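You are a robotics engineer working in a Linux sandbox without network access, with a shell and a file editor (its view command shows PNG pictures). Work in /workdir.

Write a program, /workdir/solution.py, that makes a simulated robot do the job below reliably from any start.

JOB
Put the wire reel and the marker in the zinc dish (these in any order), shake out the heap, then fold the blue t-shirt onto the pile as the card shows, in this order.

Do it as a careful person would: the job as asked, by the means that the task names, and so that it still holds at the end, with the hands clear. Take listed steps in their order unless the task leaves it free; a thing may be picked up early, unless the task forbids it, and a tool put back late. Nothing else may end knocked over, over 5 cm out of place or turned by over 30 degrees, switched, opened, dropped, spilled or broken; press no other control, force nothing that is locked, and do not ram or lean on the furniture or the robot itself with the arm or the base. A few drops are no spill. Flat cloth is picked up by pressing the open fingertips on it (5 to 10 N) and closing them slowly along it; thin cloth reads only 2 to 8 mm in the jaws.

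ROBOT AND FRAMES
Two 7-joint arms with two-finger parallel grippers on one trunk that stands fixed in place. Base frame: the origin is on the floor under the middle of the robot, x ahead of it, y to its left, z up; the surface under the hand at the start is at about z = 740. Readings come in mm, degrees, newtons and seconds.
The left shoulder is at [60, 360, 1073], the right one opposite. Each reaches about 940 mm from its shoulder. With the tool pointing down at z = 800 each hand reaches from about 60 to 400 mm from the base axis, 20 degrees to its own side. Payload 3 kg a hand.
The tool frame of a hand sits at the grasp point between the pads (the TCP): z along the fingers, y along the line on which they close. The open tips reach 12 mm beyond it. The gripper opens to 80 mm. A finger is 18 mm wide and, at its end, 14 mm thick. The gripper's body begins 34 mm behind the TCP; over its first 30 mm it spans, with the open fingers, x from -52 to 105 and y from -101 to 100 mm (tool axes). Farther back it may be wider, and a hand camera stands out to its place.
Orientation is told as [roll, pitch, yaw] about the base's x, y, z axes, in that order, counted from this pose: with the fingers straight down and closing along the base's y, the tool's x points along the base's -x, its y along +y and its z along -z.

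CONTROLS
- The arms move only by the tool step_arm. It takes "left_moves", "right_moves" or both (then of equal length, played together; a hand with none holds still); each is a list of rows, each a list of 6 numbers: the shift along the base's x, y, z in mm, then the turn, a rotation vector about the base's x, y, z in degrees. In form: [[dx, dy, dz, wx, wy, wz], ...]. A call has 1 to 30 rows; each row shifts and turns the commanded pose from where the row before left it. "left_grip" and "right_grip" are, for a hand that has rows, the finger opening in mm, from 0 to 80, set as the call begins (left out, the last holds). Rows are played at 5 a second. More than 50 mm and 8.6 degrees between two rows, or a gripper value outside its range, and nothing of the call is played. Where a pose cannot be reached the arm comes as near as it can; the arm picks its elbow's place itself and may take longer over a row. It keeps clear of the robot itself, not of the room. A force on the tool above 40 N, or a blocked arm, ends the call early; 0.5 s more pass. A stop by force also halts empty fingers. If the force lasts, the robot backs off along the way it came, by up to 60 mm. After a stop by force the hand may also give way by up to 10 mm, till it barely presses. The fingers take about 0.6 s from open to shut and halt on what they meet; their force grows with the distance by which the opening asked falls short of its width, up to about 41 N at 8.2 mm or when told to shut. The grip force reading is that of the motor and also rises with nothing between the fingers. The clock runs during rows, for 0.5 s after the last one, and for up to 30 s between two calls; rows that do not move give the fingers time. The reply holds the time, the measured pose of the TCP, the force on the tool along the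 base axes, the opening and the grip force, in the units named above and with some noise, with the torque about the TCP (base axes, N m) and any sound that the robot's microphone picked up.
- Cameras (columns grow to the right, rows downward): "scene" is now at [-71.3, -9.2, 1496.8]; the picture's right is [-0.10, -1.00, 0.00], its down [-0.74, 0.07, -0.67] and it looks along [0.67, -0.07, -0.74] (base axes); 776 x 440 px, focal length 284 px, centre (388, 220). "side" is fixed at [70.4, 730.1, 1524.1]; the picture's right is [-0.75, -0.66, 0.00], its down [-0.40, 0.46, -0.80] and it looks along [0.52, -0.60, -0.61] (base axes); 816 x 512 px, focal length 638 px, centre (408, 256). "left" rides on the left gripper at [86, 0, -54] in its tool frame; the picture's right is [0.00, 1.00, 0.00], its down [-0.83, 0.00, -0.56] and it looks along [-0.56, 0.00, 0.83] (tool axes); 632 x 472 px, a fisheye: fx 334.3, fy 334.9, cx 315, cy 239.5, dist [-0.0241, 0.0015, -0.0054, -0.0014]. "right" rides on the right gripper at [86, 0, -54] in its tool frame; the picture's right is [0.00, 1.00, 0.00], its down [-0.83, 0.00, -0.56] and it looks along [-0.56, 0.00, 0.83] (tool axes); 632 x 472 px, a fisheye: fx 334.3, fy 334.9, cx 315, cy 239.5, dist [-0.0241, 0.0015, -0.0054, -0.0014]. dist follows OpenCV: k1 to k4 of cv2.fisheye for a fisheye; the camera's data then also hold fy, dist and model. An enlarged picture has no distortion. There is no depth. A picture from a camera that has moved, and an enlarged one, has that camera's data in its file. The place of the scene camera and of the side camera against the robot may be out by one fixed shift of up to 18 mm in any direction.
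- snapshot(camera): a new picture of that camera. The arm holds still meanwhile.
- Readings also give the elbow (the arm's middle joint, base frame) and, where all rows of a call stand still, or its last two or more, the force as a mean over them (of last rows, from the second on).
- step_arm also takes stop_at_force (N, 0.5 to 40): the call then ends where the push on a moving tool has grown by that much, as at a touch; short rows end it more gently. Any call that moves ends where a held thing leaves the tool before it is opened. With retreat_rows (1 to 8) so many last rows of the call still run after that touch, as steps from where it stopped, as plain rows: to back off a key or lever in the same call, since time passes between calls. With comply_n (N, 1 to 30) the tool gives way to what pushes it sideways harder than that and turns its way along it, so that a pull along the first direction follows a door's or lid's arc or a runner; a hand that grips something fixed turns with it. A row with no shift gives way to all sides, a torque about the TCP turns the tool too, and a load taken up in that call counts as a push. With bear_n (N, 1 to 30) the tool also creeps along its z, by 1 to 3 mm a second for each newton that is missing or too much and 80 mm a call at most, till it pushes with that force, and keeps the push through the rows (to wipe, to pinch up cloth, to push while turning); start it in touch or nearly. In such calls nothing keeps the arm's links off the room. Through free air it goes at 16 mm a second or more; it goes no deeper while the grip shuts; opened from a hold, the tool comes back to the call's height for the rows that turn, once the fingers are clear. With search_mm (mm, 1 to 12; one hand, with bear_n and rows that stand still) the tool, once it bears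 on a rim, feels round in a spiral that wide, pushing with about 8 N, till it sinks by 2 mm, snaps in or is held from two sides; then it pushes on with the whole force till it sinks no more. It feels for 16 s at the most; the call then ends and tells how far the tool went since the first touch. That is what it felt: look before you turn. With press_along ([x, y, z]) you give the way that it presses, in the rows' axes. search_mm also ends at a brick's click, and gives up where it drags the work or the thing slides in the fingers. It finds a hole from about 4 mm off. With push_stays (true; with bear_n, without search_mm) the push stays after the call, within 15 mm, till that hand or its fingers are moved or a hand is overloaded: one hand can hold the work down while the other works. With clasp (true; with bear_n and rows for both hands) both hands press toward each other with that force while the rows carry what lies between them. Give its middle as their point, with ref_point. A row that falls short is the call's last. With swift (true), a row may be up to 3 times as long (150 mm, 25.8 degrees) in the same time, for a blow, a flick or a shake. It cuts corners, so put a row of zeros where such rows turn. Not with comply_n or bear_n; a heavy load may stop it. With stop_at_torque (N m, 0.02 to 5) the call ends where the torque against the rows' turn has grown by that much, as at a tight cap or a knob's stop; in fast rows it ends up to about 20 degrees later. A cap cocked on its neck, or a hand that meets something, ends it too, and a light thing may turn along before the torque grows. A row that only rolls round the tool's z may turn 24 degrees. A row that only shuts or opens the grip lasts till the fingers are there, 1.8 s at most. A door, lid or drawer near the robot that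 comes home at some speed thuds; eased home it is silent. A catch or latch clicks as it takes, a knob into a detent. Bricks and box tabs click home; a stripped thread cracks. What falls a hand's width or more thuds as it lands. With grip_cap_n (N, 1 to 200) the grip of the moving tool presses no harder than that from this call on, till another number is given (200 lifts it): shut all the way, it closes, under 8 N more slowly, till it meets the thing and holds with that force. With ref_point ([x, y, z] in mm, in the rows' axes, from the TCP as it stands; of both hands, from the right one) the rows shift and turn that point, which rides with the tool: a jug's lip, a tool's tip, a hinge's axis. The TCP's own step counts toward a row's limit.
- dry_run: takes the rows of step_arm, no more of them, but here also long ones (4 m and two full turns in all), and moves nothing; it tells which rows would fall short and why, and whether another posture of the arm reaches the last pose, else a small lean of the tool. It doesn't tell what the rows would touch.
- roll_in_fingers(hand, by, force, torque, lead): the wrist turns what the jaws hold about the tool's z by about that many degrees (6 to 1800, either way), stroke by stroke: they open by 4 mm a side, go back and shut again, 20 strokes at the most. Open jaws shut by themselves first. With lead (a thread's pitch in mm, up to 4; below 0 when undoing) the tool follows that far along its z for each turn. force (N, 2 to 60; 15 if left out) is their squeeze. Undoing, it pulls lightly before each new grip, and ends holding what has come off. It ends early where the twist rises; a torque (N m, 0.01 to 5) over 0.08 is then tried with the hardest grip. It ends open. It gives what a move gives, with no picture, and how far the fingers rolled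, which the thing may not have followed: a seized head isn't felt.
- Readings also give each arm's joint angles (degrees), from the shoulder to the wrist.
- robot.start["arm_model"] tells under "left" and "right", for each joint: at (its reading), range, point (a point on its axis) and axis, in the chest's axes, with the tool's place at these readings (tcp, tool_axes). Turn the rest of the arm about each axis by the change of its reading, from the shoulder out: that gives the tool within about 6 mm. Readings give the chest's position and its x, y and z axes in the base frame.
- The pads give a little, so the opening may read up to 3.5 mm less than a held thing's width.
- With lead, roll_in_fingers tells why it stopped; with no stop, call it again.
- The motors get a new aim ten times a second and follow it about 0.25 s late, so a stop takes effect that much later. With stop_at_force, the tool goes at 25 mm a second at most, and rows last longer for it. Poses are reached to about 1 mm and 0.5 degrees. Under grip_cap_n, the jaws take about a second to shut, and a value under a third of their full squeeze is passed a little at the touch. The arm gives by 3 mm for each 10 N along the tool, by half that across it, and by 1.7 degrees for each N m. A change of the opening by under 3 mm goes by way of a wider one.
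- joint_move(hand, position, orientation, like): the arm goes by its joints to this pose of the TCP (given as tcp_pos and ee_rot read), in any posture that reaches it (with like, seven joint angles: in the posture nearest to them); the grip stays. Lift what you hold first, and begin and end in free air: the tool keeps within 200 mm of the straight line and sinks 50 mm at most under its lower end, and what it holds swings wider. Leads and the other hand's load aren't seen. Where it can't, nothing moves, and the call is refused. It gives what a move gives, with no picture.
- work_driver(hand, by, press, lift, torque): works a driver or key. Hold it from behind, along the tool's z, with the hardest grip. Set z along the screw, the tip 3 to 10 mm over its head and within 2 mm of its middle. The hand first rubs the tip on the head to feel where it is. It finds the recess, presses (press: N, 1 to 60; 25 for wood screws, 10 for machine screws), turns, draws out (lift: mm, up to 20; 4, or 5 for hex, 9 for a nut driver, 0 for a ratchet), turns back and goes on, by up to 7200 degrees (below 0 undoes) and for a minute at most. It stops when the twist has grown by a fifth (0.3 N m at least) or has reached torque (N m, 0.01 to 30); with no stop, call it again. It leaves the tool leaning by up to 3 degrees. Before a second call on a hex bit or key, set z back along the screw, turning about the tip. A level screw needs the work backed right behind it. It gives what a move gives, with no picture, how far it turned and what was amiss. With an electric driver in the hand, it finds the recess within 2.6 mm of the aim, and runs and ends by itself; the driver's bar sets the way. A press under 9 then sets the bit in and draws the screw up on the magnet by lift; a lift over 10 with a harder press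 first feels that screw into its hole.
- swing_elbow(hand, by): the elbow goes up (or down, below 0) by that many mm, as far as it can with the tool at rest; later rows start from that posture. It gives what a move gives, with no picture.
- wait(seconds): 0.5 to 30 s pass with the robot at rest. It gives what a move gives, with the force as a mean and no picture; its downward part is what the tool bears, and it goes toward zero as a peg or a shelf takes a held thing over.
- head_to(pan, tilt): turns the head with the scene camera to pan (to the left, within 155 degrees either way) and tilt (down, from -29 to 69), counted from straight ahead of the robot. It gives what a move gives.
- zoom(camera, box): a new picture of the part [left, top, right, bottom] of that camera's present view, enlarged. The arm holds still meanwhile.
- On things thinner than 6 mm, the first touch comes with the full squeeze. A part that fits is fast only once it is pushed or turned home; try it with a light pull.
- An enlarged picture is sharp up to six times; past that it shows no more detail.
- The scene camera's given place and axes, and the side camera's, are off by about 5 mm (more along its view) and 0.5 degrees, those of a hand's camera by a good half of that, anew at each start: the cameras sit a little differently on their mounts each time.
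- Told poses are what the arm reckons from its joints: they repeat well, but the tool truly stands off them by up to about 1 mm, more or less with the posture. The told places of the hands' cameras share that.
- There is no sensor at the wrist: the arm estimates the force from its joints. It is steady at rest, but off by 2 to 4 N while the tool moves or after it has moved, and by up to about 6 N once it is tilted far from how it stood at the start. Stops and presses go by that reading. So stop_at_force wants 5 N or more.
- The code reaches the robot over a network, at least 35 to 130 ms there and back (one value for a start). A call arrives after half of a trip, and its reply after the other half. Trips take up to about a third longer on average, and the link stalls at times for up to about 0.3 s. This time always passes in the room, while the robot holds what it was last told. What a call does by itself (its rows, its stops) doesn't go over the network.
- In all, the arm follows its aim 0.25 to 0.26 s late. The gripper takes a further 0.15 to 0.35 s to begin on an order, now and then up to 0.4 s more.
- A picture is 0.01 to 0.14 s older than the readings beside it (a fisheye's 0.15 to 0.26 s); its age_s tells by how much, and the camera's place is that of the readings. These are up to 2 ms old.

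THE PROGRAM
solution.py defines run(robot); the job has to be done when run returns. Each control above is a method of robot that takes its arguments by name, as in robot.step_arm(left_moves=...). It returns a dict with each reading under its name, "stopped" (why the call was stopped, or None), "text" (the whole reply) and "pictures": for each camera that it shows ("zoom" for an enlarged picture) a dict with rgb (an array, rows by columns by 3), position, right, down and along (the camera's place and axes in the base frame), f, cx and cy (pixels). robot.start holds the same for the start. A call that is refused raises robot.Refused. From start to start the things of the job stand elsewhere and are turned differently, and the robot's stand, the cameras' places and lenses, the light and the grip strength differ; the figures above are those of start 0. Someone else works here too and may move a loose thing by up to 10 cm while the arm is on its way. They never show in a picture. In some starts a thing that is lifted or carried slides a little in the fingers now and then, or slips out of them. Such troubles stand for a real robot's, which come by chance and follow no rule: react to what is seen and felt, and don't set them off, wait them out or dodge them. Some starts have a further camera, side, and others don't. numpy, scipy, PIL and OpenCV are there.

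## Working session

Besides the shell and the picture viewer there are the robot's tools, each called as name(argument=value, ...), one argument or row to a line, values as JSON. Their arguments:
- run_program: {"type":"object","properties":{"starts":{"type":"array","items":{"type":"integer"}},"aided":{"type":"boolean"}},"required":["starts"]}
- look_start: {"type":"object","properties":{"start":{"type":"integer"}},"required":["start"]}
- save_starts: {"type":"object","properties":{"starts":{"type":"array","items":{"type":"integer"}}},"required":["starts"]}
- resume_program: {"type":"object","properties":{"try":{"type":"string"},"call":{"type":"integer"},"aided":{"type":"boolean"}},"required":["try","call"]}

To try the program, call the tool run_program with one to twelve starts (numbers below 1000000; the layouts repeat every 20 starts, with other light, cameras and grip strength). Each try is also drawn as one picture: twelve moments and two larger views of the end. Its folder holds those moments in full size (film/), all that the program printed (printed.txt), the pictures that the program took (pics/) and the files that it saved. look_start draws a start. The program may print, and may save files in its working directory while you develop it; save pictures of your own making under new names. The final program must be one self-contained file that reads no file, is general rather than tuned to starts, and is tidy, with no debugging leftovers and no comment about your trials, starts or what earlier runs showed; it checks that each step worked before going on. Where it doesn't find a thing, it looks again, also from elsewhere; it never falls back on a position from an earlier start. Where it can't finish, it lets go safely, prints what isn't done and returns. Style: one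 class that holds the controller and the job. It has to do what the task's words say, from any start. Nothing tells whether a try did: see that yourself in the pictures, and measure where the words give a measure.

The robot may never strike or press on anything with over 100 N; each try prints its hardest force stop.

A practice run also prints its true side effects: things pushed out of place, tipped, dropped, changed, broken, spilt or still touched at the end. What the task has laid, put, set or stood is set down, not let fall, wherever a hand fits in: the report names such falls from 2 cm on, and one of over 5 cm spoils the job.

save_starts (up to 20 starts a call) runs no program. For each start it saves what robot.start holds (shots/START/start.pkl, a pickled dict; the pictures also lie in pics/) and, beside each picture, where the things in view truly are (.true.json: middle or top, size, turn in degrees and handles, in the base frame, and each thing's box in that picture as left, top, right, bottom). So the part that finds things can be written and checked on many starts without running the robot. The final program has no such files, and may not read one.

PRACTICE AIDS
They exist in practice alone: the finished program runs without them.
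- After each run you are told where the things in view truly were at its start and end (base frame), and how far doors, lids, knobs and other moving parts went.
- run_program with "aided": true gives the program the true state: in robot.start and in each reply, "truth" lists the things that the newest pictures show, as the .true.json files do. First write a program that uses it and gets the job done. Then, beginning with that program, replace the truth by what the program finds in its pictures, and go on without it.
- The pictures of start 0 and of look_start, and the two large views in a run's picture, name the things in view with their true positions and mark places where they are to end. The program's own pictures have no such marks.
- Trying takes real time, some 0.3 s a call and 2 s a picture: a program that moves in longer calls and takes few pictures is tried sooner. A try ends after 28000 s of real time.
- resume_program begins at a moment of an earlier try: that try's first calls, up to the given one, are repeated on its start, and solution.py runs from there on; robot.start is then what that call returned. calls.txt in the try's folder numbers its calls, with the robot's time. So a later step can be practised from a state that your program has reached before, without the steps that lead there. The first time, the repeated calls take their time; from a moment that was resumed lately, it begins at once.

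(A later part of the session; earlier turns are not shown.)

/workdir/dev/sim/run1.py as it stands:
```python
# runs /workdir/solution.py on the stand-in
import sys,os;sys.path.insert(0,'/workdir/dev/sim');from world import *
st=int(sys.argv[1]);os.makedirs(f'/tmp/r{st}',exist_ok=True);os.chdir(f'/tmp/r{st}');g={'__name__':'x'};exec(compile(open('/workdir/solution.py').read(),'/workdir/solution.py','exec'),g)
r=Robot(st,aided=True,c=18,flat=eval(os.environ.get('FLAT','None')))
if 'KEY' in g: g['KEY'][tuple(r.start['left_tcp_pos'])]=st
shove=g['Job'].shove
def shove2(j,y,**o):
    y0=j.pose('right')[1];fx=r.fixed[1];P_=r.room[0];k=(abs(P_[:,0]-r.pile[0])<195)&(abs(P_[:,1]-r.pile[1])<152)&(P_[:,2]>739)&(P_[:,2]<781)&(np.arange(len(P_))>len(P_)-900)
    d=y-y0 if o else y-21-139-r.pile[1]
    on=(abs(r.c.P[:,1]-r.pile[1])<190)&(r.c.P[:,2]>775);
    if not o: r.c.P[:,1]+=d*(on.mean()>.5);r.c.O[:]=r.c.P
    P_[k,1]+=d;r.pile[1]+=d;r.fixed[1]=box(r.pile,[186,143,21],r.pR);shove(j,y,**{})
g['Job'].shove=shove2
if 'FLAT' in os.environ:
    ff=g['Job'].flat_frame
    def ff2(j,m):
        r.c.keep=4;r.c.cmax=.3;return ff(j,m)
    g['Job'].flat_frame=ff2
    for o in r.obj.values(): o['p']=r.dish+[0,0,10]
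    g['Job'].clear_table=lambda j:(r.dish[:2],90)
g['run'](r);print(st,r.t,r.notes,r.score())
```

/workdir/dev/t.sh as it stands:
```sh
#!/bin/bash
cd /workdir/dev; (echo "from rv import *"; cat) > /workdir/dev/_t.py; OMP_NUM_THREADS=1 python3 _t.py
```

```bash
cd /workdir/dev/sim; pkill -f run1.py; sed -i "s|exec(compile(open('/workdir/solution.py').read(),|exec(compile(open('/workdir/solution.py').read().replace('collar > 0.9','True').replace('ATTEMPTS, PATIENCE, LAST_ROUND = 5','ATTEMPTS, PATIENCE, LAST_ROUND = 2'),|" run1.py; (OMP_NUM_THREADS=1 FLAT="(520,0,180,1)" timeout 300 python3 run1.py 18 > /tmp/sim18.txt 2>&1 &) ; (OMP_NUM_THREADS=1 FLAT="(520,0,180,1)" timeout 300 python3 run1.py 5 > /tmp/sim5.txt 2>&1 &); sleep 5; for i in $(seq 1 28); do if grep -q "   lowest" <(awk '/on pile/{f=1} f' /tmp/r18/log.txt /tmp/r5/log.txt) ; then break; fi; sleep 5; done; for s in 18 5; do cat /tmp/sim$s.txt; grep -v "^#\|^     shirt\|edges" /tmp/r$s/log.txt | cut -c1-200 | tail -32; done
```

```text
   diagonal 739.55 207036
   fits 207319 0
   collar [626, 223, 218] 0.84906584
   grab left [696, -173]
   lowest 885.0 [599, 2, 869] 1.11
   sag 20.0 736.4 737.49
   diagonal 746.34 236349
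   fits 224769 652
   collar [619, 228, 221] 1.8194032
   fits 287500 0
   flat [182, -1, 1] [474, 476, 478] 0.0 -0.66 -0.16 5.27
FLAT [182, -1, 1]
   scale [238, -238] [243, -232]
   sleeve left 254.89 242.53
   excess 11.79 16.5 [61, 243]
   excess 2.77 3.88 [45, 243]
   sleeve right -246.75 253.93
   excess 24.61 34.46 [-69, 254]
   excess -1.44 -2.02 [-35, 254]
   corner left [217, 606] [31, 647]
   corner right [-135, 634] [-32, 646]
   strip [126, 124, 124, 126, 126, 126, 124, 124, 124, 122, 120, 116, 116, 116, 112] [-128, -124, -124, -124, -122, -122, -120, -122, -122, -120, -120, -118, -116, -110, -100]
   strip [126, 124, 124, 126, 126, 126, 124, 124, 124, 122, 120, 116, 116, 116, 112] [-128, -124, -124, -124, -122, -122, -120, -122, -122, -120, -120, -118, -116, -110, -100]
   hem [110, 672] [-104, 669] -2.0
   folded 340.2 292.0
   pile [460, -661] [359, 283] 0.75
   pile [460, -328] [359, 283] 0.64
   packet [82, 341] [-84, 339] [142, 162, 164, 154, 154, 146, 140, 130, 124, 0] [-166, -160, -156, -154, -154, -150, -142, -138, -128, 0]
   near 280.27 350.16 655.43
   on pile [16, 26] [16, 25] [6, 10] 683
FAILED the shirt hangs over an edge of the pile
   pushed [460, -658] [446, -647] [376, 306] -1.58
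   fits 326831 722
   collar [873, 87, 186] 10.8186655
   grab left [369, 364]
   lowest 885.0 [580, 89, 889] 13.82
   sag 5.0 722.0 722.07
   diagonal 732.05 185634
   fits 210612 0
   collar [621, 188, 215] 1.143038
   grab left [671, -215]
   lowest 885.0 [603, 0, 861] 2.68
   sag 17.0 743.9 744.68
   diagonal 753.94 204489
   fits 205825 226
   collar [606, 210, 217] 1.0655112
   fits 264944 0
   flat [170, -38, 2] [394, 412, 432] 0.0 -5.14 -6.17 28.42
   collar [252, 159, -12] 7.616503
   grab left [380, 346]
   lowest 885.0 [599, -20, 878] 1.29
   lowest 890.75 [612, 22, 885] 0.39
   sag 17.0 700.9 701.72
   diagonal 710.91 103554
   lowest 885.0 [592, 4, 875] 1.66
   sag 59.0 729.9 739.38
   sag 50.0 739.3 746.03
   diagonal 739.92 194328
   fits 201650 442
   collar [627, 211, 215] 4.2346373
   grab right [695, -181]
   lowest 953.86 [638, 44, 927] 1.05
   sag 20.0 680.4 681.57
   diagonal 690.41 132651
```

```bash
sleep 12; cat /tmp/sim18.txt; awk '/pushed/{f=1} f' /tmp/r18/log.txt | grep -v "^     shirt" | cut -c1-110 | head -24; pkill -f run1.py; cd /workdir/dev; cp -r p p_029
```

```text
   pushed [460, -658] [446, -647] [376, 306] -1.58
#174 t228.7|32 shake_out<fold_shirt head_to 
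#175 t230.5|32 rest<overlook 6  l:330,210,1400 F0,-1,0 w80.0 r[0,0,0] q[14,-33,8,100,5,113,23] r:330,-210,1400
#176 t0.0|32 overlook<search snapshot left
#177 t0.0|32 overlook<search snapshot right
#178 t232.0|32 peek<search 3  r:406,-380,1220 F-2,-1,-1 w80.0 r[0,0,0] q[-10,-38,4,132,3,86,-6]
#179 t0.0|32 peek<search snapshot right
#180 t233.7|32 peek<search 5  r:526,50,1220 F0,1,0 w80.0 r[0,0,0] q[7,15,41,81,-9,87,47]
#181 t0.0|32 peek<search snapshot right
#182 t235.7|32 peek<search 6  r:576,-560,1220 F1,0,-3 w80.0 r[0,0,0] q[-24,-2,2,98,0,83,-21]
#183 t0.0|32 peek<search snapshot right
#184 t237.0|32 press<pinch 3  r:556,-707,947 F0,0,0 w50.0 r[0,0,0] q[-29,18,-6,114,2,48,-37]
#185 t238.3|32 press<pinch 3  r:556,-707,815 F1,0,-1 w50.0 r[0,0,0] q[-29,32,-6,115,6,34,-39]
#186 t239.5|32 press<pinch 3  r:556,-707,795 F-1,-1,0 w50.0 r[0,0,0] q[-29,35,-6,114,6,32,-39]
#187 t240.8|32 press<pinch 3  r:556,-707,793 F1,-2,5 w50.0 r[0,0,0] q[-29,35,-6,114,6,31,-39]
#188 t241.7|33 pinch<off_pile 1  r:556,-707,796 F0,-1,6 w3.6 r[0,0,0] q[-29,34,-6,114,6,32,-39]
#189 t243.5|34 carry<off_pile 6  r:450,-547,1300 F0,1,-1 w3.6 r[0,0,0] q[-19,-20,-5,106,-2,94,-24]
#190 t246.2|35 carry<hang_up 9  l:500,340,1150 F0,2,1 w80.0 r[0,0,-60] q[22,-22,-17,129,-7,72,-52] r:600,0,164
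#191 t248.5|35 carry<shake 8  r:600,0,1640 F0,1,1 w3.6 r[0,-68,34] q[14,10,26,50,-8,53,3]
#192 t0.0|35 take_lowest<open_in_air snapshot scene
#193 t250.8|36 repose<take_lowest joint_move  l:690,276,1223 F0,2,1 w80.0 r[0,-66,-108] q[-4,29,-9,70,64,114,-
#194 t0.0|36 take_lowest<open_in_air snapshot left
#195 t253.2|36 repose<take_lowest joint_move  l:501,272,1223 F1,1,-1 w80.0 r[0,-66,-70] q[0,-30,-8,141,67,69,-
#196 t0.0|36 take_lowest<open_in_air snapshot left
```

run_program(
  starts=[40,41,42,43,44,47,48,51,55,57,52,53],
  aided=true,
)

```text
start 40: the program ran to its end; ended at 367 s after 237 calls; force stops 3, the hardest at 40 N; side effects: none; picture: runs/029_start40/film.png
truly, at the start (base frame, mm): wire reel middle [384.0, 66.0, 754.0], turned 73.0 degrees; odds dish top [763.0, -625.0, 744.0], turned -90.0 degrees; marker middle [492.0, -398.0, 749.0], turned 52.0 degrees; blue t-shirt middle [496.0, -153.0, 784.0], its own corners (two of the hem, then the upper outer ends) [[503.0, -247.0, 743.0], [477.0, -143.0, 742.0], [621.0, -234.0, 752.0], [436.0, -222.0, 741.0]], the middle of its top edge [527.0, -44.0, 744.0], 12% lying open; red towel middle [677.0, 370.0, 760.0], its own corners [[639.0, 365.0, 741.0], [599.0, 300.0, 762.0], [626.0, 326.0, 772.0], [707.0, 492.0, 741.0]], 25% lying open
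truly, at the end (base frame, mm): wire reel middle [791.0, -630.0, 758.0], turned 74.0 degrees; odds dish top [763.0, -625.0, 744.0], turned -90.0 degrees; marker middle [734.0, -652.0, 763.0], turned -91.0 degrees; blue t-shirt middle [446.0, -672.0, 793.0], its own corners (two of the hem, then the upper outer ends) [[574.0, -612.0, 802.0], [585.0, -750.0, 794.0], [497.0, -688.0, 786.0], [506.0, -589.0, 791.0]], the middle of its top edge [627.0, -681.0, 781.0], 28% lying open
Done.

start 41: the program ran to its end; ended at 452 s after 292 calls; force stops 0; side effects: work shirt is still touched; picture: runs/029_start41/film.png
truly, at the start (base frame, mm): wire reel middle [412.0, 139.0, 754.0], turned 101.0 degrees; odds dish top [763.0, -525.0, 744.0], turned -90.0 degrees; marker middle [460.0, -288.0, 749.0], turned 57.0 degrees; blue t-shirt middle [496.0, -53.0, 784.0], its own corners (two of the hem, then the upper outer ends) [[503.0, -147.0, 743.0], [477.0, -43.0, 742.0], [621.0, -133.0, 752.0], [436.0, -122.0, 741.0]], the middle of its top edge [527.0, 56.0, 744.0], 12% lying open; red towel middle [677.0, 470.0, 760.0], its own corners [[638.0, 465.0, 741.0], [599.0, 400.0, 762.0], [626.0, 427.0, 772.0], [707.0, 593.0, 741.0]], 25% lying open; bent rod middle [624.0, 632.0, 762.0], turned -88.0 degrees; clamp strap middle [503.0, 639.0, 756.0], turned 2.0 degrees
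truly, at the end (base frame, mm): wire reel middle [788.0, -533.0, 758.0], turned 95.0 degrees; odds dish top [762.0, -525.0, 744.0], turned -90.0 degrees; marker middle [730.0, -527.0, 753.0], turned 90.0 degrees; blue t-shirt middle [439.0, 2.0, 746.0], its own corners (two of the hem, then the upper outer ends) [[320.0, 413.0, 749.0], [584.0, 96.0, 752.0], [315.0, -375.0, 759.0], [724.0, 161.0, 742.0]], the middle of its top edge [598.0, -197.0, 742.0], 61% lying open; folded blue t-shirt middle [468.0, -547.0, 749.0], turned -92.0 degrees; folded blue t-shirt middle [451.0, -552.0, 769.0], turned -89.0 degrees; zinc dish middle [762.0, -525.0, 753.0], turned -90.0 degrees
At 269 s: the shirt slipped out of the fingers.

start 42: the program ran to its end; ended at 451 s after 292 calls; force stops 2, the hardest at 40 N; side effects: work shirt is still touched; picture: runs/029_start42/film.png
truly, at the start (base frame, mm): wire reel middle [415.0, 139.0, 754.0], turned 75.0 degrees; odds dish top [763.0, -525.0, 744.0], turned -90.0 degrees; marker middle [479.0, -296.0, 749.0], turned 60.0 degrees; blue t-shirt middle [541.0, -36.0, 784.0], its own corners (two of the hem, then the upper outer ends) [[533.0, 57.0, 743.0], [559.0, -47.0, 742.0], [415.0, 44.0, 752.0], [600.0, 32.0, 741.0]], the middle of its top edge [509.0, -146.0, 744.0], 12% lying open; red towel middle [677.0, 470.0, 760.0], its own corners [[638.0, 465.0, 741.0], [599.0, 400.0, 762.0], [626.0, 427.0, 772.0], [707.0, 593.0, 741.0]], 25% lying open
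truly, at the end (base frame, mm): wire reel middle [787.0, -531.0, 758.0], turned 76.0 degrees; odds dish top [763.0, -525.0, 744.0], turned -90.0 degrees; marker middle [731.0, -528.0, 753.0], turned 89.0 degrees; blue t-shirt middle [445.0, 10.0, 748.0], its own corners (two of the hem, then the upper outer ends) [[607.0, 83.0, 762.0], [265.0, 396.0, 742.0], [713.0, 188.0, 745.0], [310.0, -352.0, 754.0]], the middle of its top edge [612.0, -173.0, 742.0], 61% lying open; red towel middle [677.0, 470.0, 760.0], its own corners [[638.0, 465.0, 741.0], [599.0, 400.0, 762.0], [626.0, 427.0, 772.0], [707.0, 593.0, 741.0]], 25% lying open
At 315 s: the shirt hangs over an edge of the pile.

start 43: the program ran to its end; ended at 470 s after 286 calls; force stops 3, the hardest at 40 N; side effects: work shirt is still touched; picture: runs/029_start43/film.png
truly, at the start (base frame, mm): wire reel middle [459.0, 185.0, 754.0], turned 94.0 degrees; odds dish top [763.0, -525.0, 744.0], turned -90.0 degrees; marker middle [465.0, -300.0, 749.0], turned 72.0 degrees; blue t-shirt middle [541.0, -36.0, 784.0], its own corners (two of the hem, then the upper outer ends) [[533.0, 57.0, 743.0], [559.0, -47.0, 742.0], [415.0, 44.0, 752.0], [600.0, 32.0, 741.0]], the middle of its top edge [509.0, -146.0, 744.0], 12% lying open; red towel middle [677.0, 470.0, 760.0], its own corners [[638.0, 465.0, 741.0], [599.0, 400.0, 762.0], [626.0, 427.0, 772.0], [707.0, 593.0, 741.0]], 25% lying open
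truly, at the end (base frame, mm): wire reel middle [790.0, -529.0, 758.0], turned 91.0 degrees; odds dish top [763.0, -525.0, 744.0], turned -90.0 degrees; marker middle [737.0, -528.0, 753.0], turned 90.0 degrees; blue t-shirt middle [501.0, -21.0, 747.0], its own corners (two of the hem, then the upper outer ends) [[827.0, 244.0, 742.0], [838.0, -220.0, 741.0], [336.0, -255.0, 743.0], [399.0, 87.0, 745.0]], the middle of its top edge [238.0, 2.0, 706.0], 75% lying open
At 318 s: the print does not show in the middle.

start 44: the program ran to its end; ended at 444 s after 246 calls; force stops 0; side effects: work shirt is still touched; picture: runs/029_start44/film.png
truly, at the start (base frame, mm): wire reel middle [457.0, -32.0, 754.0], turned 98.0 degrees; odds dish top [763.0, -725.0, 744.0], turned -90.0 degrees; marker middle [430.0, -502.0, 749.0], turned 76.0 degrees; blue t-shirt middle [496.0, -253.0, 784.0], its own corners (two of the hem, then the upper outer ends) [[503.0, -347.0, 743.0], [477.0, -243.0, 742.0], [621.0, -333.0, 752.0], [436.0, -322.0, 741.0]], the middle of its top edge [527.0, -144.0, 744.0], 12% lying open; red towel middle [677.0, 270.0, 760.0], its own corners [[638.0, 265.0, 741.0], [599.0, 200.0, 762.0], [626.0, 227.0, 772.0], [707.0, 393.0, 741.0]], 25% lying open
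truly, at the end (base frame, mm): wire reel middle [776.0, -727.0, 758.0], turned 89.0 degrees; odds dish top [758.0, -724.0, 744.0], turned -90.0 degrees; marker middle [718.0, -724.0, 753.0], turned -90.0 degrees; blue t-shirt middle [609.0, -76.0, 1268.0], its own corners (two of the hem, then the upper outer ends) [[723.0, -43.0, 1181.0], [537.0, -111.0, 927.0], [576.0, -70.0, 967.0], [658.0, -121.0, 1576.0]], the middle of its top edge [661.0, -36.0, 1261.0], 9% lying open; zinc dish middle [758.0, -724.0, 753.0], turned -90.0 degrees
At 274 s: a hand did not get through with the shirt.
At 368 s: the shirt slipped out of the fingers.

start 47: the program ran to its end; ended at 362 s after 226 calls; force stops 3, the hardest at 40 N; side effects: none; picture: runs/029_start47/film.png
truly, at the start (base frame, mm): wire reel middle [416.0, 174.0, 754.0], turned 64.0 degrees; odds dish top [763.0, -525.0, 744.0], turned -90.0 degrees; marker middle [475.0, -283.0, 749.0], turned 51.0 degrees; blue t-shirt middle [496.0, -53.0, 784.0], its own corners (two of the hem, then the upper outer ends) [[503.0, -147.0, 743.0], [477.0, -43.0, 742.0], [621.0, -133.0, 752.0], [436.0, -122.0, 741.0]], the middle of its top edge [527.0, 56.0, 744.0], 12% lying open; red towel middle [677.0, 470.0, 760.0], its own corners [[638.0, 465.0, 741.0], [599.0, 400.0, 762.0], [626.0, 427.0, 772.0], [707.0, 593.0, 741.0]], 25% lying open
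truly, at the end (base frame, mm): wire reel middle [790.0, -527.0, 758.0], turned 62.0 degrees; odds dish top [763.0, -525.0, 744.0], turned -90.0 degrees; marker middle [735.0, -529.0, 753.0], turned 90.0 degrees; blue t-shirt middle [437.0, -560.0, 793.0], its own corners (two of the hem, then the upper outer ends) [[567.0, -515.0, 784.0], [569.0, -605.0, 793.0], [464.0, -633.0, 789.0], [489.0, -532.0, 789.0]], the middle of its top edge [619.0, -547.0, 781.0], 28% lying open
Done.

start 48: the program ran to its end; ended at 417 s after 267 calls; force stops 4, the hardest at 40 N; side effects: none; picture: runs/029_start48/film.png
truly, at the start (base frame, mm): wire reel middle [414.0, 55.0, 754.0], turned 66.0 degrees; odds dish top [763.0, -625.0, 744.0], turned -90.0 degrees; marker middle [478.0, -376.0, 749.0], turned 88.0 degrees; blue t-shirt middle [496.0, -153.0, 784.0], its own corners (two of the hem, then the upper outer ends) [[503.0, -247.0, 743.0], [477.0, -143.0, 742.0], [621.0, -233.0, 752.0], [436.0, -222.0, 741.0]], the middle of its top edge [527.0, -44.0, 744.0], 12% lying open; red towel middle [677.0, 370.0, 760.0], its own corners [[638.0, 365.0, 741.0], [599.0, 300.0, 762.0], [626.0, 327.0, 772.0], [707.0, 493.0, 741.0]], 25% lying open; bent rod middle [624.0, 532.0, 762.0], turned -88.0 degrees; clamp strap middle [503.0, 539.0, 756.0], turned 2.0 degrees; bent rod middle [624.0, 614.0, 762.0], turned -92.0 degrees; wing nut middle [426.0, 539.0, 759.0], turned -50.0 degrees; rod board middle [551.0, 614.0, 749.0], turned -90.0 degrees; clamp strap middle [503.0, 614.0, 756.0], turned -3.0 degrees
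truly, at the end (base frame, mm): wire reel middle [782.0, -625.0, 758.0], turned 62.0 degrees; odds dish top [761.0, -625.0, 744.0], turned -90.0 degrees; marker middle [728.0, -631.0, 753.0], turned -90.0 degrees; blue t-shirt middle [452.0, -659.0, 794.0], its own corners (two of the hem, then the upper outer ends) [[595.0, -553.0, 789.0], [573.0, -705.0, 784.0], [495.0, -723.0, 788.0], [456.0, -570.0, 803.0]], the middle of its top edge [630.0, -679.0, 781.0], 29% lying open
Done.

start 51: the program ran to its end; ended at 478 s after 291 calls; force stops 5, the hardest at 40 N; side effects: none; picture: runs/029_start51/film.png
truly, at the start (base frame, mm): wire reel middle [433.0, 191.0, 754.0], turned 51.0 degrees; odds dish top [763.0, -525.0, 744.0], turned -90.0 degrees; marker middle [487.0, -290.0, 749.0], turned 52.0 degrees; blue t-shirt middle [496.0, -53.0, 784.0], its own corners (two of the hem, then the upper outer ends) [[503.0, -147.0, 743.0], [477.0, -43.0, 742.0], [621.0, -134.0, 752.0], [436.0, -122.0, 741.0]], the middle of its top edge [527.0, 56.0, 744.0], 12% lying open; red towel middle [677.0, 470.0, 760.0], its own corners [[639.0, 465.0, 741.0], [599.0, 400.0, 762.0], [626.0, 426.0, 772.0], [707.0, 592.0, 741.0]], 25% lying open
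truly, at the end (base frame, mm): wire reel middle [788.0, -530.0, 758.0], turned 43.0 degrees; odds dish top [762.0, -525.0, 744.0], turned -90.0 degrees; marker middle [731.0, -507.0, 753.0], turned 90.0 degrees; blue t-shirt middle [511.0, 9.0, 745.0], its own corners (two of the hem, then the upper outer ends) [[862.0, 272.0, 742.0], [867.0, -209.0, 742.0], [367.0, -318.0, 753.0], [398.0, 267.0, 741.0]], the middle of its top edge [246.0, 8.0, 740.0], 90% lying open
At 344 s: the folded shirt could not be picked up.

start 55: the program ran to its end; ended at 403 s after 249 calls; force stops 4, the hardest at 40 N; side effects: none; picture: runs/029_start55/film.png
truly, at the start (base frame, mm): wire reel middle [453.0, 192.0, 754.0], turned 119.0 degrees; odds dish top [763.0, -525.0, 744.0], turned -90.0 degrees; marker middle [376.0, -295.0, 749.0], turned 79.0 degrees; blue t-shirt middle [496.0, -53.0, 784.0], its own corners (two of the hem, then the upper outer ends) [[503.0, -147.0, 743.0], [477.0, -43.0, 742.0], [621.0, -133.0, 752.0], [436.0, -122.0, 741.0]], the middle of its top edge [527.0, 56.0, 744.0], 12% lying open; red towel middle [677.0, 470.0, 760.0], its own corners [[638.0, 465.0, 741.0], [599.0, 400.0, 762.0], [626.0, 427.0, 772.0], [707.0, 593.0, 741.0]], 25% lying open; clamp strap middle [503.0, 639.0, 756.0], turned 2.0 degrees; bent rod middle [624.0, 632.0, 762.0], turned -88.0 degrees; wing nut middle [426.0, 639.0, 759.0], turned -50.0 degrees
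truly, at the end (base frame, mm): wire reel middle [792.0, -531.0, 768.0], turned -1.0 degrees; odds dish top [763.0, -525.0, 744.0], turned -90.0 degrees; marker middle [734.0, -530.0, 753.0], turned 90.0 degrees; blue t-shirt middle [436.0, -583.0, 796.0], its own corners (two of the hem, then the upper outer ends) [[588.0, -537.0, 809.0], [589.0, -676.0, 792.0], [436.0, -676.0, 798.0], [407.0, -485.0, 796.0]], the middle of its top edge [595.0, -592.0, 781.0], 25% lying open
Done.

start 57: the program ran to its end; ended at 438 s after 281 calls; force stops 2, the hardest at 40 N; side effects: none; picture: runs/029_start57/film.png
truly, at the start (base frame, mm): wire reel middle [447.0, 187.0, 754.0], turned 108.0 degrees; odds dish top [763.0, -525.0, 744.0], turned -90.0 degrees; marker middle [446.0, -284.0, 749.0], turned 93.0 degrees; blue t-shirt middle [496.0, -53.0, 784.0], its own corners (two of the hem, then the upper outer ends) [[503.0, -147.0, 743.0], [477.0, -43.0, 742.0], [621.0, -133.0, 752.0], [436.0, -122.0, 741.0]], the middle of its top edge [527.0, 56.0, 744.0], 12% lying open; red towel middle [677.0, 470.0, 760.0], its own corners [[638.0, 465.0, 741.0], [599.0, 400.0, 762.0], [626.0, 427.0, 772.0], [707.0, 593.0, 741.0]], 25% lying open
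truly, at the end (base frame, mm): wire reel middle [790.0, -526.0, 758.0], turned 107.0 degrees; odds dish top [763.0, -525.0, 744.0], turned -90.0 degrees; marker middle [735.0, -525.0, 753.0], turned 90.0 degrees; blue t-shirt middle [424.0, -564.0, 793.0], its own corners (two of the hem, then the upper outer ends) [[578.0, -500.0, 805.0], [553.0, -645.0, 795.0], [462.0, -650.0, 788.0], [445.0, -459.0, 791.0]], the middle of its top edge [604.0, -578.0, 781.0], 28% lying open
Done.

start 52: the program ran to its end; ended at 468 s after 276 calls; force stops 2, the hardest at 40 N; side effects: work shirt is still touched; picture: runs/029_start52/film.png
truly, at the start (base frame, mm): wire reel middle [459.0, 167.0, 754.0], turned 88.0 degrees; odds dish top [763.0, -525.0, 744.0], turned -90.0 degrees; marker middle [354.0, -293.0, 749.0], turned 67.0 degrees; blue t-shirt middle [541.0, -37.0, 784.0], its own corners (two of the hem, then the upper outer ends) [[533.0, 57.0, 743.0], [559.0, -47.0, 742.0], [415.0, 44.0, 752.0], [600.0, 32.0, 741.0]], the middle of its top edge [509.0, -146.0, 744.0], 12% lying open; red towel middle [677.0, 470.0, 760.0], its own corners [[639.0, 465.0, 741.0], [599.0, 400.0, 762.0], [626.0, 426.0, 772.0], [707.0, 592.0, 741.0]], 25% lying open
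truly, at the end (base frame, mm): wire reel middle [792.0, -525.0, 758.0], turned 75.0 degrees; odds dish top [763.0, -525.0, 744.0], turned -90.0 degrees; marker middle [738.0, -526.0, 753.0], turned 90.0 degrees; blue t-shirt middle [451.0, -18.0, 745.0], its own corners (two of the hem, then the upper outer ends) [[293.0, 403.0, 754.0], [618.0, 60.0, 755.0], [300.0, -376.0, 769.0], [750.0, 120.0, 747.0]], the middle of its top edge [594.0, -227.0, 742.0], 62% lying open; folded blue t-shirt middle [493.0, -568.0, 749.0], turned -91.0 degrees; folded blue t-shirt middle [476.0, -573.0, 769.0], turned -88.0 degrees; zinc dish middle [763.0, -525.0, 753.0], turned -90.0 degrees
At 338 s: the print does not show in the middle.

start 53: the program ran to its end; ended at 440 s after 273 calls; force stops 5, the hardest at 40 N; side effects: shirt pile was pushed out of place; work shirt is still touched; picture: runs/029_start53/film.png
truly, at the start (base frame, mm): wire reel middle [390.0, 163.0, 754.0], turned 55.0 degrees; odds dish top [763.0, -525.0, 744.0], turned -90.0 degrees; marker middle [420.0, -293.0, 749.0], turned 107.0 degrees; blue t-shirt middle [496.0, -53.0, 784.0], its own corners (two of the hem, then the upper outer ends) [[503.0, -147.0, 743.0], [477.0, -43.0, 742.0], [621.0, -134.0, 752.0], [436.0, -122.0, 741.0]], the middle of its top edge [527.0, 56.0, 744.0], 12% lying open; red towel middle [677.0, 470.0, 760.0], its own corners [[639.0, 465.0, 741.0], [599.0, 400.0, 762.0], [626.0, 426.0, 772.0], [707.0, 592.0, 741.0]], 25% lying open
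truly, at the end (base frame, mm): wire reel middle [789.0, -530.0, 758.0], turned 51.0 degrees; odds dish top [763.0, -525.0, 744.0], turned -90.0 degrees; marker middle [732.0, -526.0, 753.0], turned 90.0 degrees; blue t-shirt middle [430.0, -341.0, 795.0], its own corners (two of the hem, then the upper outer ends) [[567.0, -265.0, 796.0], [564.0, -428.0, 785.0], [476.0, -415.0, 806.0], [481.0, -238.0, 800.0]], the middle of its top edge [619.0, -357.0, 781.0], 27% lying open; folded blue t-shirt middle [461.0, -346.0, 769.0], turned -91.0 degrees; folded blue t-shirt middle [478.0, -344.0, 749.0], turned -93.0 degrees
At 185 s: a hand did not get through with the shirt.
```

```bash
cd /workdir/runs; for s in 40 47 48 55 57 53 42 43 52 51 41 44; do echo "== $s $(grep '^#' 029_start$s/log.txt | tail -1 | cut -d' ' -f1-2)"; awk '/^#/{t=$2; sub(/.*\|/,"",t)} /^FLAT|^FAILED|^TIMEOUT|^DONE|^   corner|^   draw_in|^   hem|^   packet|^   folded|^   on pile|^   pushed/{print t, $0}' 029_start$s/log.txt | cut -c1-170; done
```

```text
== 40 #237 t0.0|4909
2832 FLAT [181, -6, -3]
3319    corner left [154, 662] [37, 679]
3441    corner right [-179, 634] [-43, 654]
3676    hem [98, 656] [-116, 672] 6.5
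3961    folded 333.64 272.0
4013    packet [74, 337] [-88, 333] [132, 132, 130, 130, 128, 128, 128, 130, 130, 0] [-126, -132, -136, -138, -140, -144, -144, -146, -146, 0]
4552    on pile [10, 15] [14, 7] [4, 2] 804
4898    pushed [460, -680] [452, -683] [347, 276] -0.15
4901    on pile [6, 6] [10, 10] [2, 4] 780
4909 DONE
== 47 #226 t0.0|4821
2816 FLAT [186, -6, 0]
3447    corner left [145, 665] [40, 663]
3681    corner right [-222, 617] [-40, 653]
3829    hem [99, 664] [-115, 674] 6.0
4016    folded 330.09 260.0
4063    packet [74, 329] [-78, 331] [136, 126, 130, 128, 128, 128, 128, 130, 128, 0] [-122, -124, -128, -128, -130, -130, -132, -132, -130, 0]
4570    on pile [3, 10] [19, 3] [0, 2] 760
4812    pushed [451, -561] [451, -560] [359, 276] 1.89
4815    on pile [2, 10] [17, 4] [4, 4] 771
4821 DONE
== 48 #267 t0.0|5991
3619 FLAT [191, 15, 0]
4020    corner left [167, 660] [52, 670]
4258    corner right [-202, 629] [-45, 648]
4456    draw_in right [-142, 240]
4681    draw_in right [-138, 300]
4909    hem [110, 674] [-104, 671] -5.0
5162    folded 338.77 266.0
5234    packet [75, 339] [-77, 339] [128, 138, 134, 128, 128, 130, 130, 132, 132, 0] [-140, -140, -140, -136, -134, -136, -136, -132, -130, 0]
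5753    on pile [20, 13] [23, 20] [8, 2] 774
5981    pushed [463, -671] [466, -654] [361, 292] 0.0
5984    on pile [10, 14] [23, 19] [12, 2] 754
5991 DONE
== 55 #249 t0.0|5147
3010 FLAT [167, -13, 1]
3650    corner left [147, 654] [42, 669]
3865    corner right [-220, 613] [-39, 656]
4006    hem [103, 670] [-111, 681] -5.0
4298    folded 320.35 268.0
4350    packet [69, 317] [-83, 324] [114, 124, 124, 124, 126, 128, 126, 128, 24, 0] [-126, -138, -140, -140, -140, -140, -138, -142, -134, 0]
4977    on pile [5, 16] [16, 1] [4, 4] 808
5139    pushed [460, -580] [453, -586] [354, 276] -2.0
5142    on pile [2, 7] [13, 4] [6, 2] 792
5147 DONE
== 57 #281 t0.0|6013
3809 FLAT [189, 13, 2]
4261    corner left [227, 609] [43, 655]
4476    corner right [-206, 599] [-46, 635]
4657    draw_in left [159, 120]
4879    hem [112, 672] [-102, 673] -11.0
5232    folded 323.35 274.0
5288    packet [74, 323] [-86, 324] [118, 124, 118, 122, 124, 128, 132, 130, 96, 0] [-134, -136, -140, -144, -144, -146, -142, -138, -130, 0]
5830    on pile [23, 23] [17, 21] [10, 8] 831
6003    pushed [455, -567] [445, -571] [364, 296] -0.93
6007    on pile [12, 8] [16, 20] [2, 6] 826
6013 DONE
== 53 #273 t440.4|6160
2750 FAILED a hand did not get through with the shirt
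4463 FLAT [176, -7, -1]
4944    corner left [177, 659] [43, 682]
5105    corner right [-197, 618] [-42, 651]
5400    draw_in left [151, 120]
5588    hem [110, 666] [-104, 679] -4.0
5794    folded 341.98 274.0
5854    packet [77, 341] [-81, 341] [134, 126, 130, 130, 134, 132, 134, 134, 138, 0] [-136, -138, -138, -138, -138, -136, -138, -138, -138, 0]
6160 TIMEOUT
== 42 #292 t450.6|6103
2361 FLAT [191, 10, 1]
2879    corner left [217, 599] [45, 641]
3034    corner right [-229, 627] [-40, 647]
3323    draw_in left [152, 150]
3468    hem [106, 658] [-108, 669] -8.5
3797    folded 326.49 280.0
3843    packet [64, 327] [-96, 327] [112, 124, 126, 124, 126, 124, 120, 120, 118, 0] [-136, -142, -146, -148, -152, -152, -152, -154, -152, 0]
4351    on pile [28, 16] [19, 31] [10, 13] 794
4351 FAILED the shirt hangs over an edge of the pile
4568    pushed [463, -576] [462, -580] [362, 291] -1.44
6103 TIMEOUT
== 43 #286 t0.0|6103
1991 FLAT [187, -19, 1]
2659    corner left [223, 607] [48, 651]
2834    corner right [-214, 608] [-38, 647]
2990    hem [113, 674] [-101, 676] -10.0
3335    folded 331.46 264.0
3376    packet [71, 333] [-81, 329] [140, 136, 138, 130, 126, 126, 128, 126, 126, 0] [-132, -130, -130, -134, -134, -134, -136, -138, -136, 0]
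3918    on pile [15, 21] [16, 9] [12, 10] 828
4116    pushed [468, -574] [476, -577] [360, 280] -2.64
4121    on pile [5, 10] [18, 9] [2, 4] 803
4121 FAILED the print does not show in the middle
5991 FLAT [187, 4, 0]
6103 TIMEOUT
== 52 #276 t467.5|6110
1921 FLAT [203, -10, 3]
2478    corner left [180, 619] [48, 644]
2811    corner right [-215, 610] [-39, 636]
3138    draw_in left [155, 190]
3382    hem [98, 667] [-116, 663] -2.5
3725    folded 347.63 262.0
3772    packet [54, 352] [-98, 346] [106, 124, 130, 126, 114, 114, 112, 110, 106, 52] [-134, -142, -142, -148, -148, -150, -152, -154, -156, -60]
4443    on pile [17, 34] [44, 17] [4, 12] 832
4443 FAILED the print does not show in the middle
4612    pushed [469, -573] [484, -575] [387, 290] -1.63
6110 TIMEOUT
== 51 #291 t477.7|6106
2729 FLAT [180, -1, -2]
3342    corner left [194, 629] [45, 660]
3494    corner right [-208, 635] [-39, 655]
3662    draw_in right [-149, 310]
3953    hem [96, 663] [-118, 664] 11.0
4280    folded 323.92 272.0
4341    packet [71, 316] [-81, 335] [134, 142, 146, 142, 140, 140, 128, 128, 24, 0] [-144, -142, -142, -140, -140, -138, -138, -134, -128, 0]
4367 FAILED the folded shirt could not be picked up
4385    pushed [464, -578] [458, -348] [336, 266] 0.65
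4495    pushed [458, -577] [460, -579] [333, 266] 2.45
6106 TIMEOUT
== 41 #292 t451.5|6135
2595 FLAT [183, 1, 0]
3258    corner left [196, 634] [43, 665]
3390    corner right [-175, 636] [-41, 653]
3521    draw_in left [164, 190]
3698    hem [111, 661] [-103, 667] -12.0
3794 FAILED the shirt slipped out of the fingers
6135 TIMEOUT
== 44 #246 t444.0|6119
3857 FAILED a hand did not get through with the shirt
5161 FAILED the shirt slipped out of the fingers
6119 TIMEOUT
```

```bash
cd /workdir/dev; ./t.sh <<'E'
ims=[]
for st in (40,47,48,55,57,53,42,43,52,51):
    R=Run(29,st);L=R.L
    def at(tag):
        i=[i for i,l in enumerate(L) if l.startswith(tag)]
        return int(re.match(r'#(\d+)',[l for l in L[:i[0]] if l.startswith('#')][-1])[1]) if i else None
    ims.append(R.img(at('   hem'),(230,900),(-190,190),1.3,745))
    ims.append(R.img(at('   folded'),(230,900),(-190,190),1.3,750))
    k=at('   on pile')
    ims.append(R.img(k,(230,900),(-550,-170),1.3,790) if k else ims[-1]*0)
out(ims,9)
E
```

```text
(no output)
```

View /workdir/dev/out/a.png

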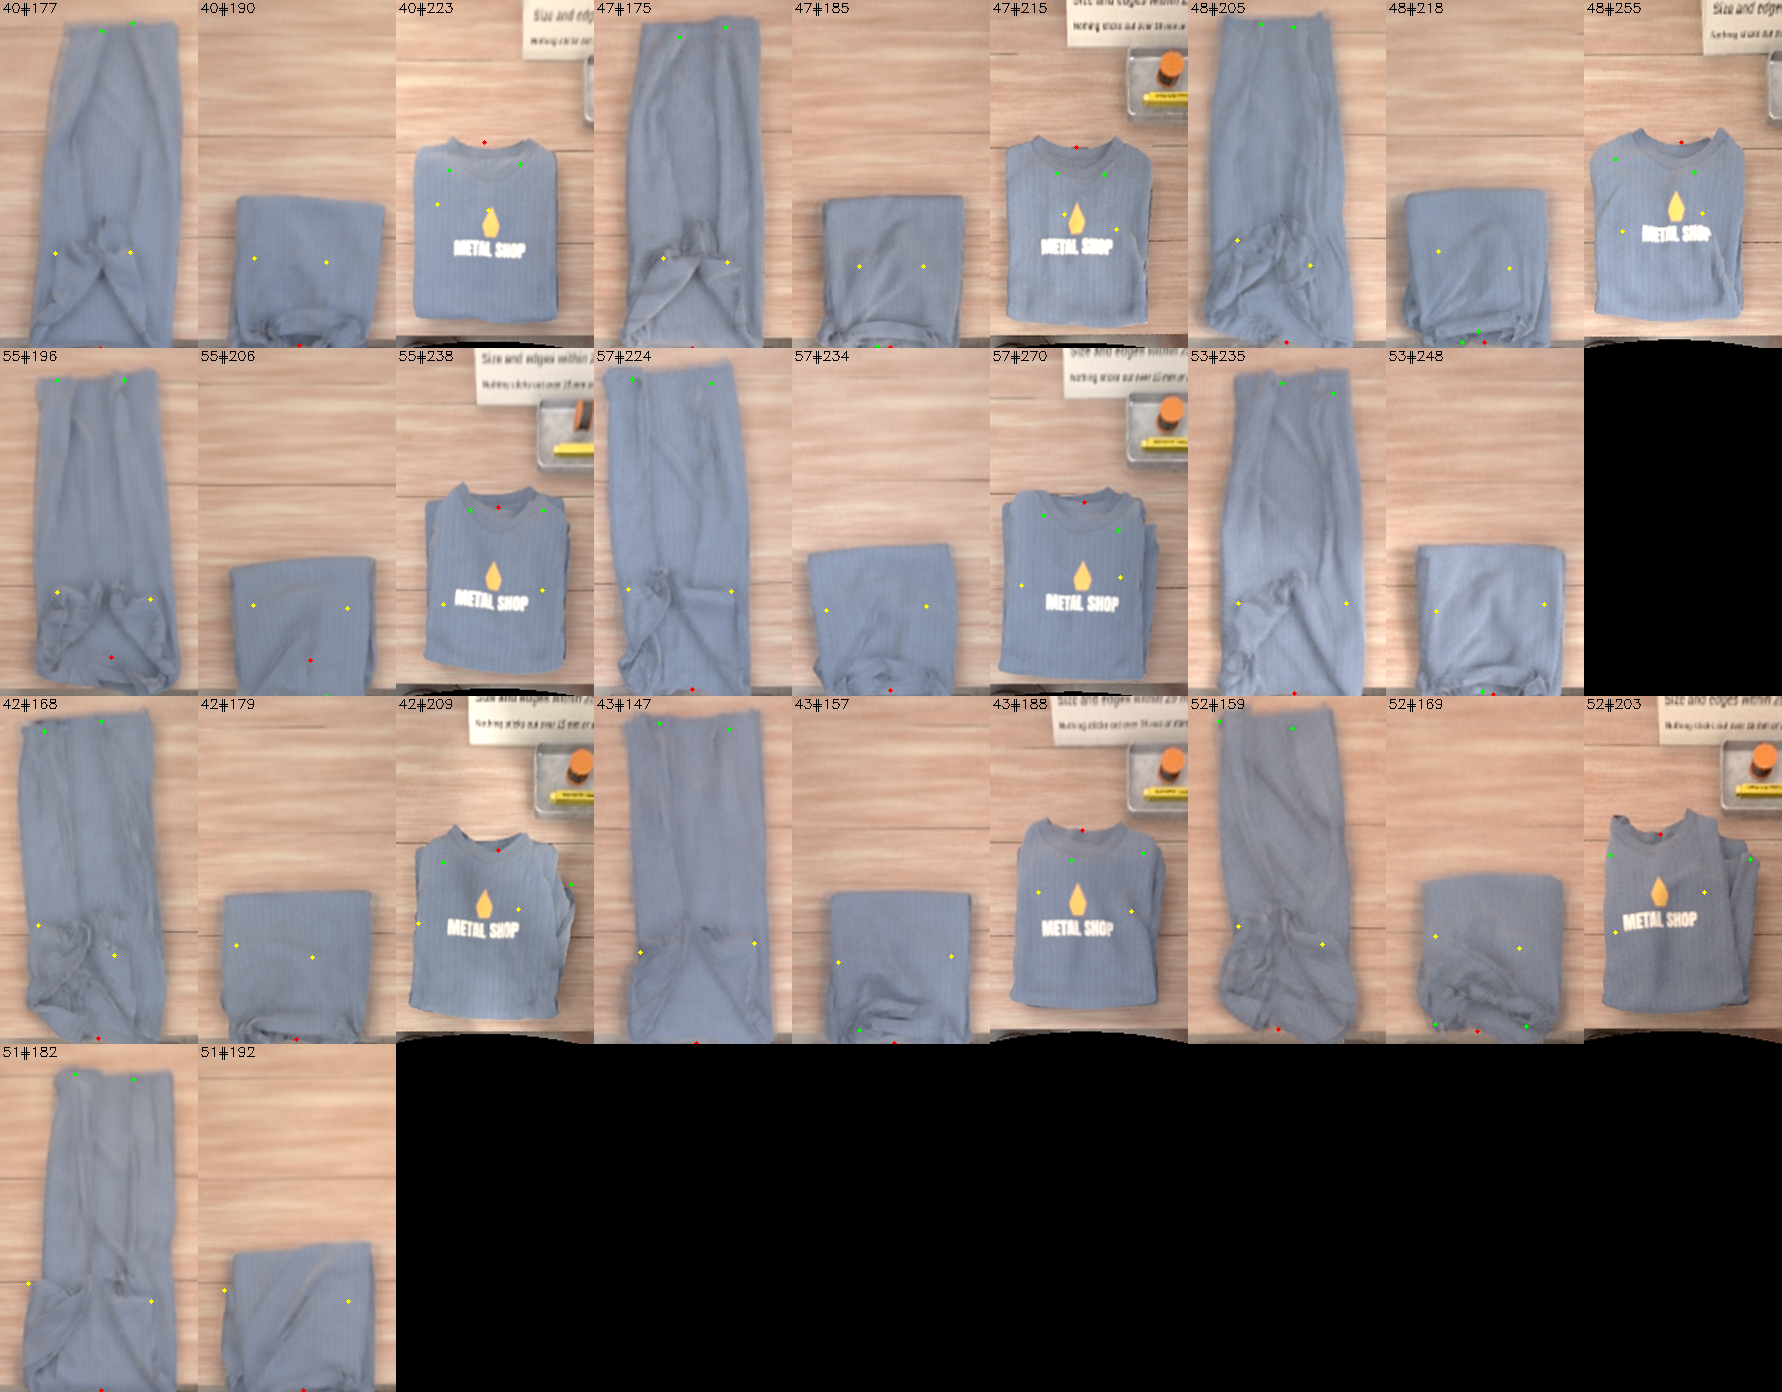

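```bash
cd /workdir/dev; wc -l p/*.py; cat p/a_head.py | head -80; nproc
```

```text
  359 p/a_head.py
  262 p/b_motion.py
   97 p/c_things.py
  231 p/d_unfold.py
  257 p/e_fold.py
   31 p/z_debug.py
 1237 total
"""Clears the table, shakes out the blue t-shirt and folds it onto the pile.

Lengths are in mm and angles in degrees, in the base frame. A hand's pose is the vector
[x, y, z, yaw, lean_x, lean_y]: the tool turned by yaw about the vertical, and its fingers
then leant that many degrees toward +x and +y. Places on the shirt are (u, v): across from
its middle, and down from the neck points.
"""
import time

import cv2
import numpy as np
from scipy import ndimage, optimize
from scipy.spatial.transform import Rotation

HANDS = ('left', 'right')
SIDE = {'left': 1, 'right': -1}
OTHER = {'left': 'right', 'right': 'left'}
SHOULDER = {hand: np.array([60., 360. * side, 1073.]) for hand, side in SIDE.items()}
REST_JOINTS = [10, -33, 10, 100, 5, 113, 20]
SIDEWAYS_JOINTS = [0, 10, -10, 115, 95, 70, -115]
TABLE = 740.
TABLE_REACH = 858.  # how far from its shoulder a hand reaches on the table
TABLE_EDGE, FARTHEST = 245., 865.  # between these x cloth can be pinched up
UNDER_SHELF, CLEAR_OF_CARD = 1430., 820.  # the highest z at the back of the table, and the largest x beside the card
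MAX_TABLE_LEAN = 28.
HANG_X, HANG_Z, SPREAD_X = 600., 1640., 520.  # where one hand and two hands hold the shirt up
COLLAR_X = 180.  # where the neck lies while the shirt is folded, just over the table's edge

# The map of the table: cell size, and the place of every cell.
CELL = 2.5
CORNER = np.array([110., -1050.])
GRID = np.stack(np.meshgrid(np.arange(CORNER[0], 1050, CELL), np.arange(CORNER[1], 600, CELL), indexing='ij'), -1)

# Half the outline of a t-shirt that lies flat, from the back of the neck to the hem.
HALF_SHIRT = np.array([(0, 22), (45, 16), (76, 0), (95, 18), (216, 70), (369, 188), (280, 312), (245, 275), (245, 680)], float)
SHIRT = np.r_[HALF_SHIRT, HALF_SHIRT[:0:-1] * [-1, 1]]
SHIRT_LENGTH, HALF_WIDTH = 670., 236.
HALF_STRIP, FOLDED_LENGTH = 122., 336.  # where the side folds and the cross fold are made
# Along the shirt (v): the half width that the strip should have, and the most that it may have.
STRIP_GOAL = [140, 240, 580], [132, 122, 110]
STRIP_LIMIT = [170, 240, 320, 400, 560, 600], [150, 138, 138, 146, 146, 152]
DISH_SIZE = np.array([164., 134.])
PILE_SIZE, PILE_TOP = np.array([350., 278.]), 779.
EDGE_TOLERANCE, STICK_OUT = 25., 15.  # from the card
ATTEMPTS, PATIENCE, LAST_ROUND = 5, 19000., 23000.  # after so many seconds no new attempt, and no new round of shaking, is begun

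# For each loose thing: its size from above, half its height, its hue against the wood, its place across the dish.
THINGS = {'wire reel': ((48, 48), 14, -127, 29), 'marker': ((111, 18), 9, -84, -27)}


class Failed(Exception):
    """A step could not be done."""


class Unseen(Failed):
    """A thing was looked for and not found."""


def unit(vector):
    return np.asarray(vector, float) / max(np.linalg.norm(vector), 1e-9)


def bearing(vector):
    return np.degrees(np.arctan2(vector[1], vector[0]))


def heading(angle):
    return np.array([np.cos(np.radians(angle)), np.sin(np.radians(angle))])


def wrap(angle, period=360.):
    return (angle + period / 2) % period - period / 2


def in_reach(hand, point, radius=TABLE_REACH):
    """A point of the table, brought nearer along x as far as a hand needs that."""
    x, y = SHOULDER[hand][:2]
    return np.array([min(point[0], x + np.sqrt(max(radius ** 2 - (point[1] - y) ** 2, 300 ** 2))), point[1]])


2
```

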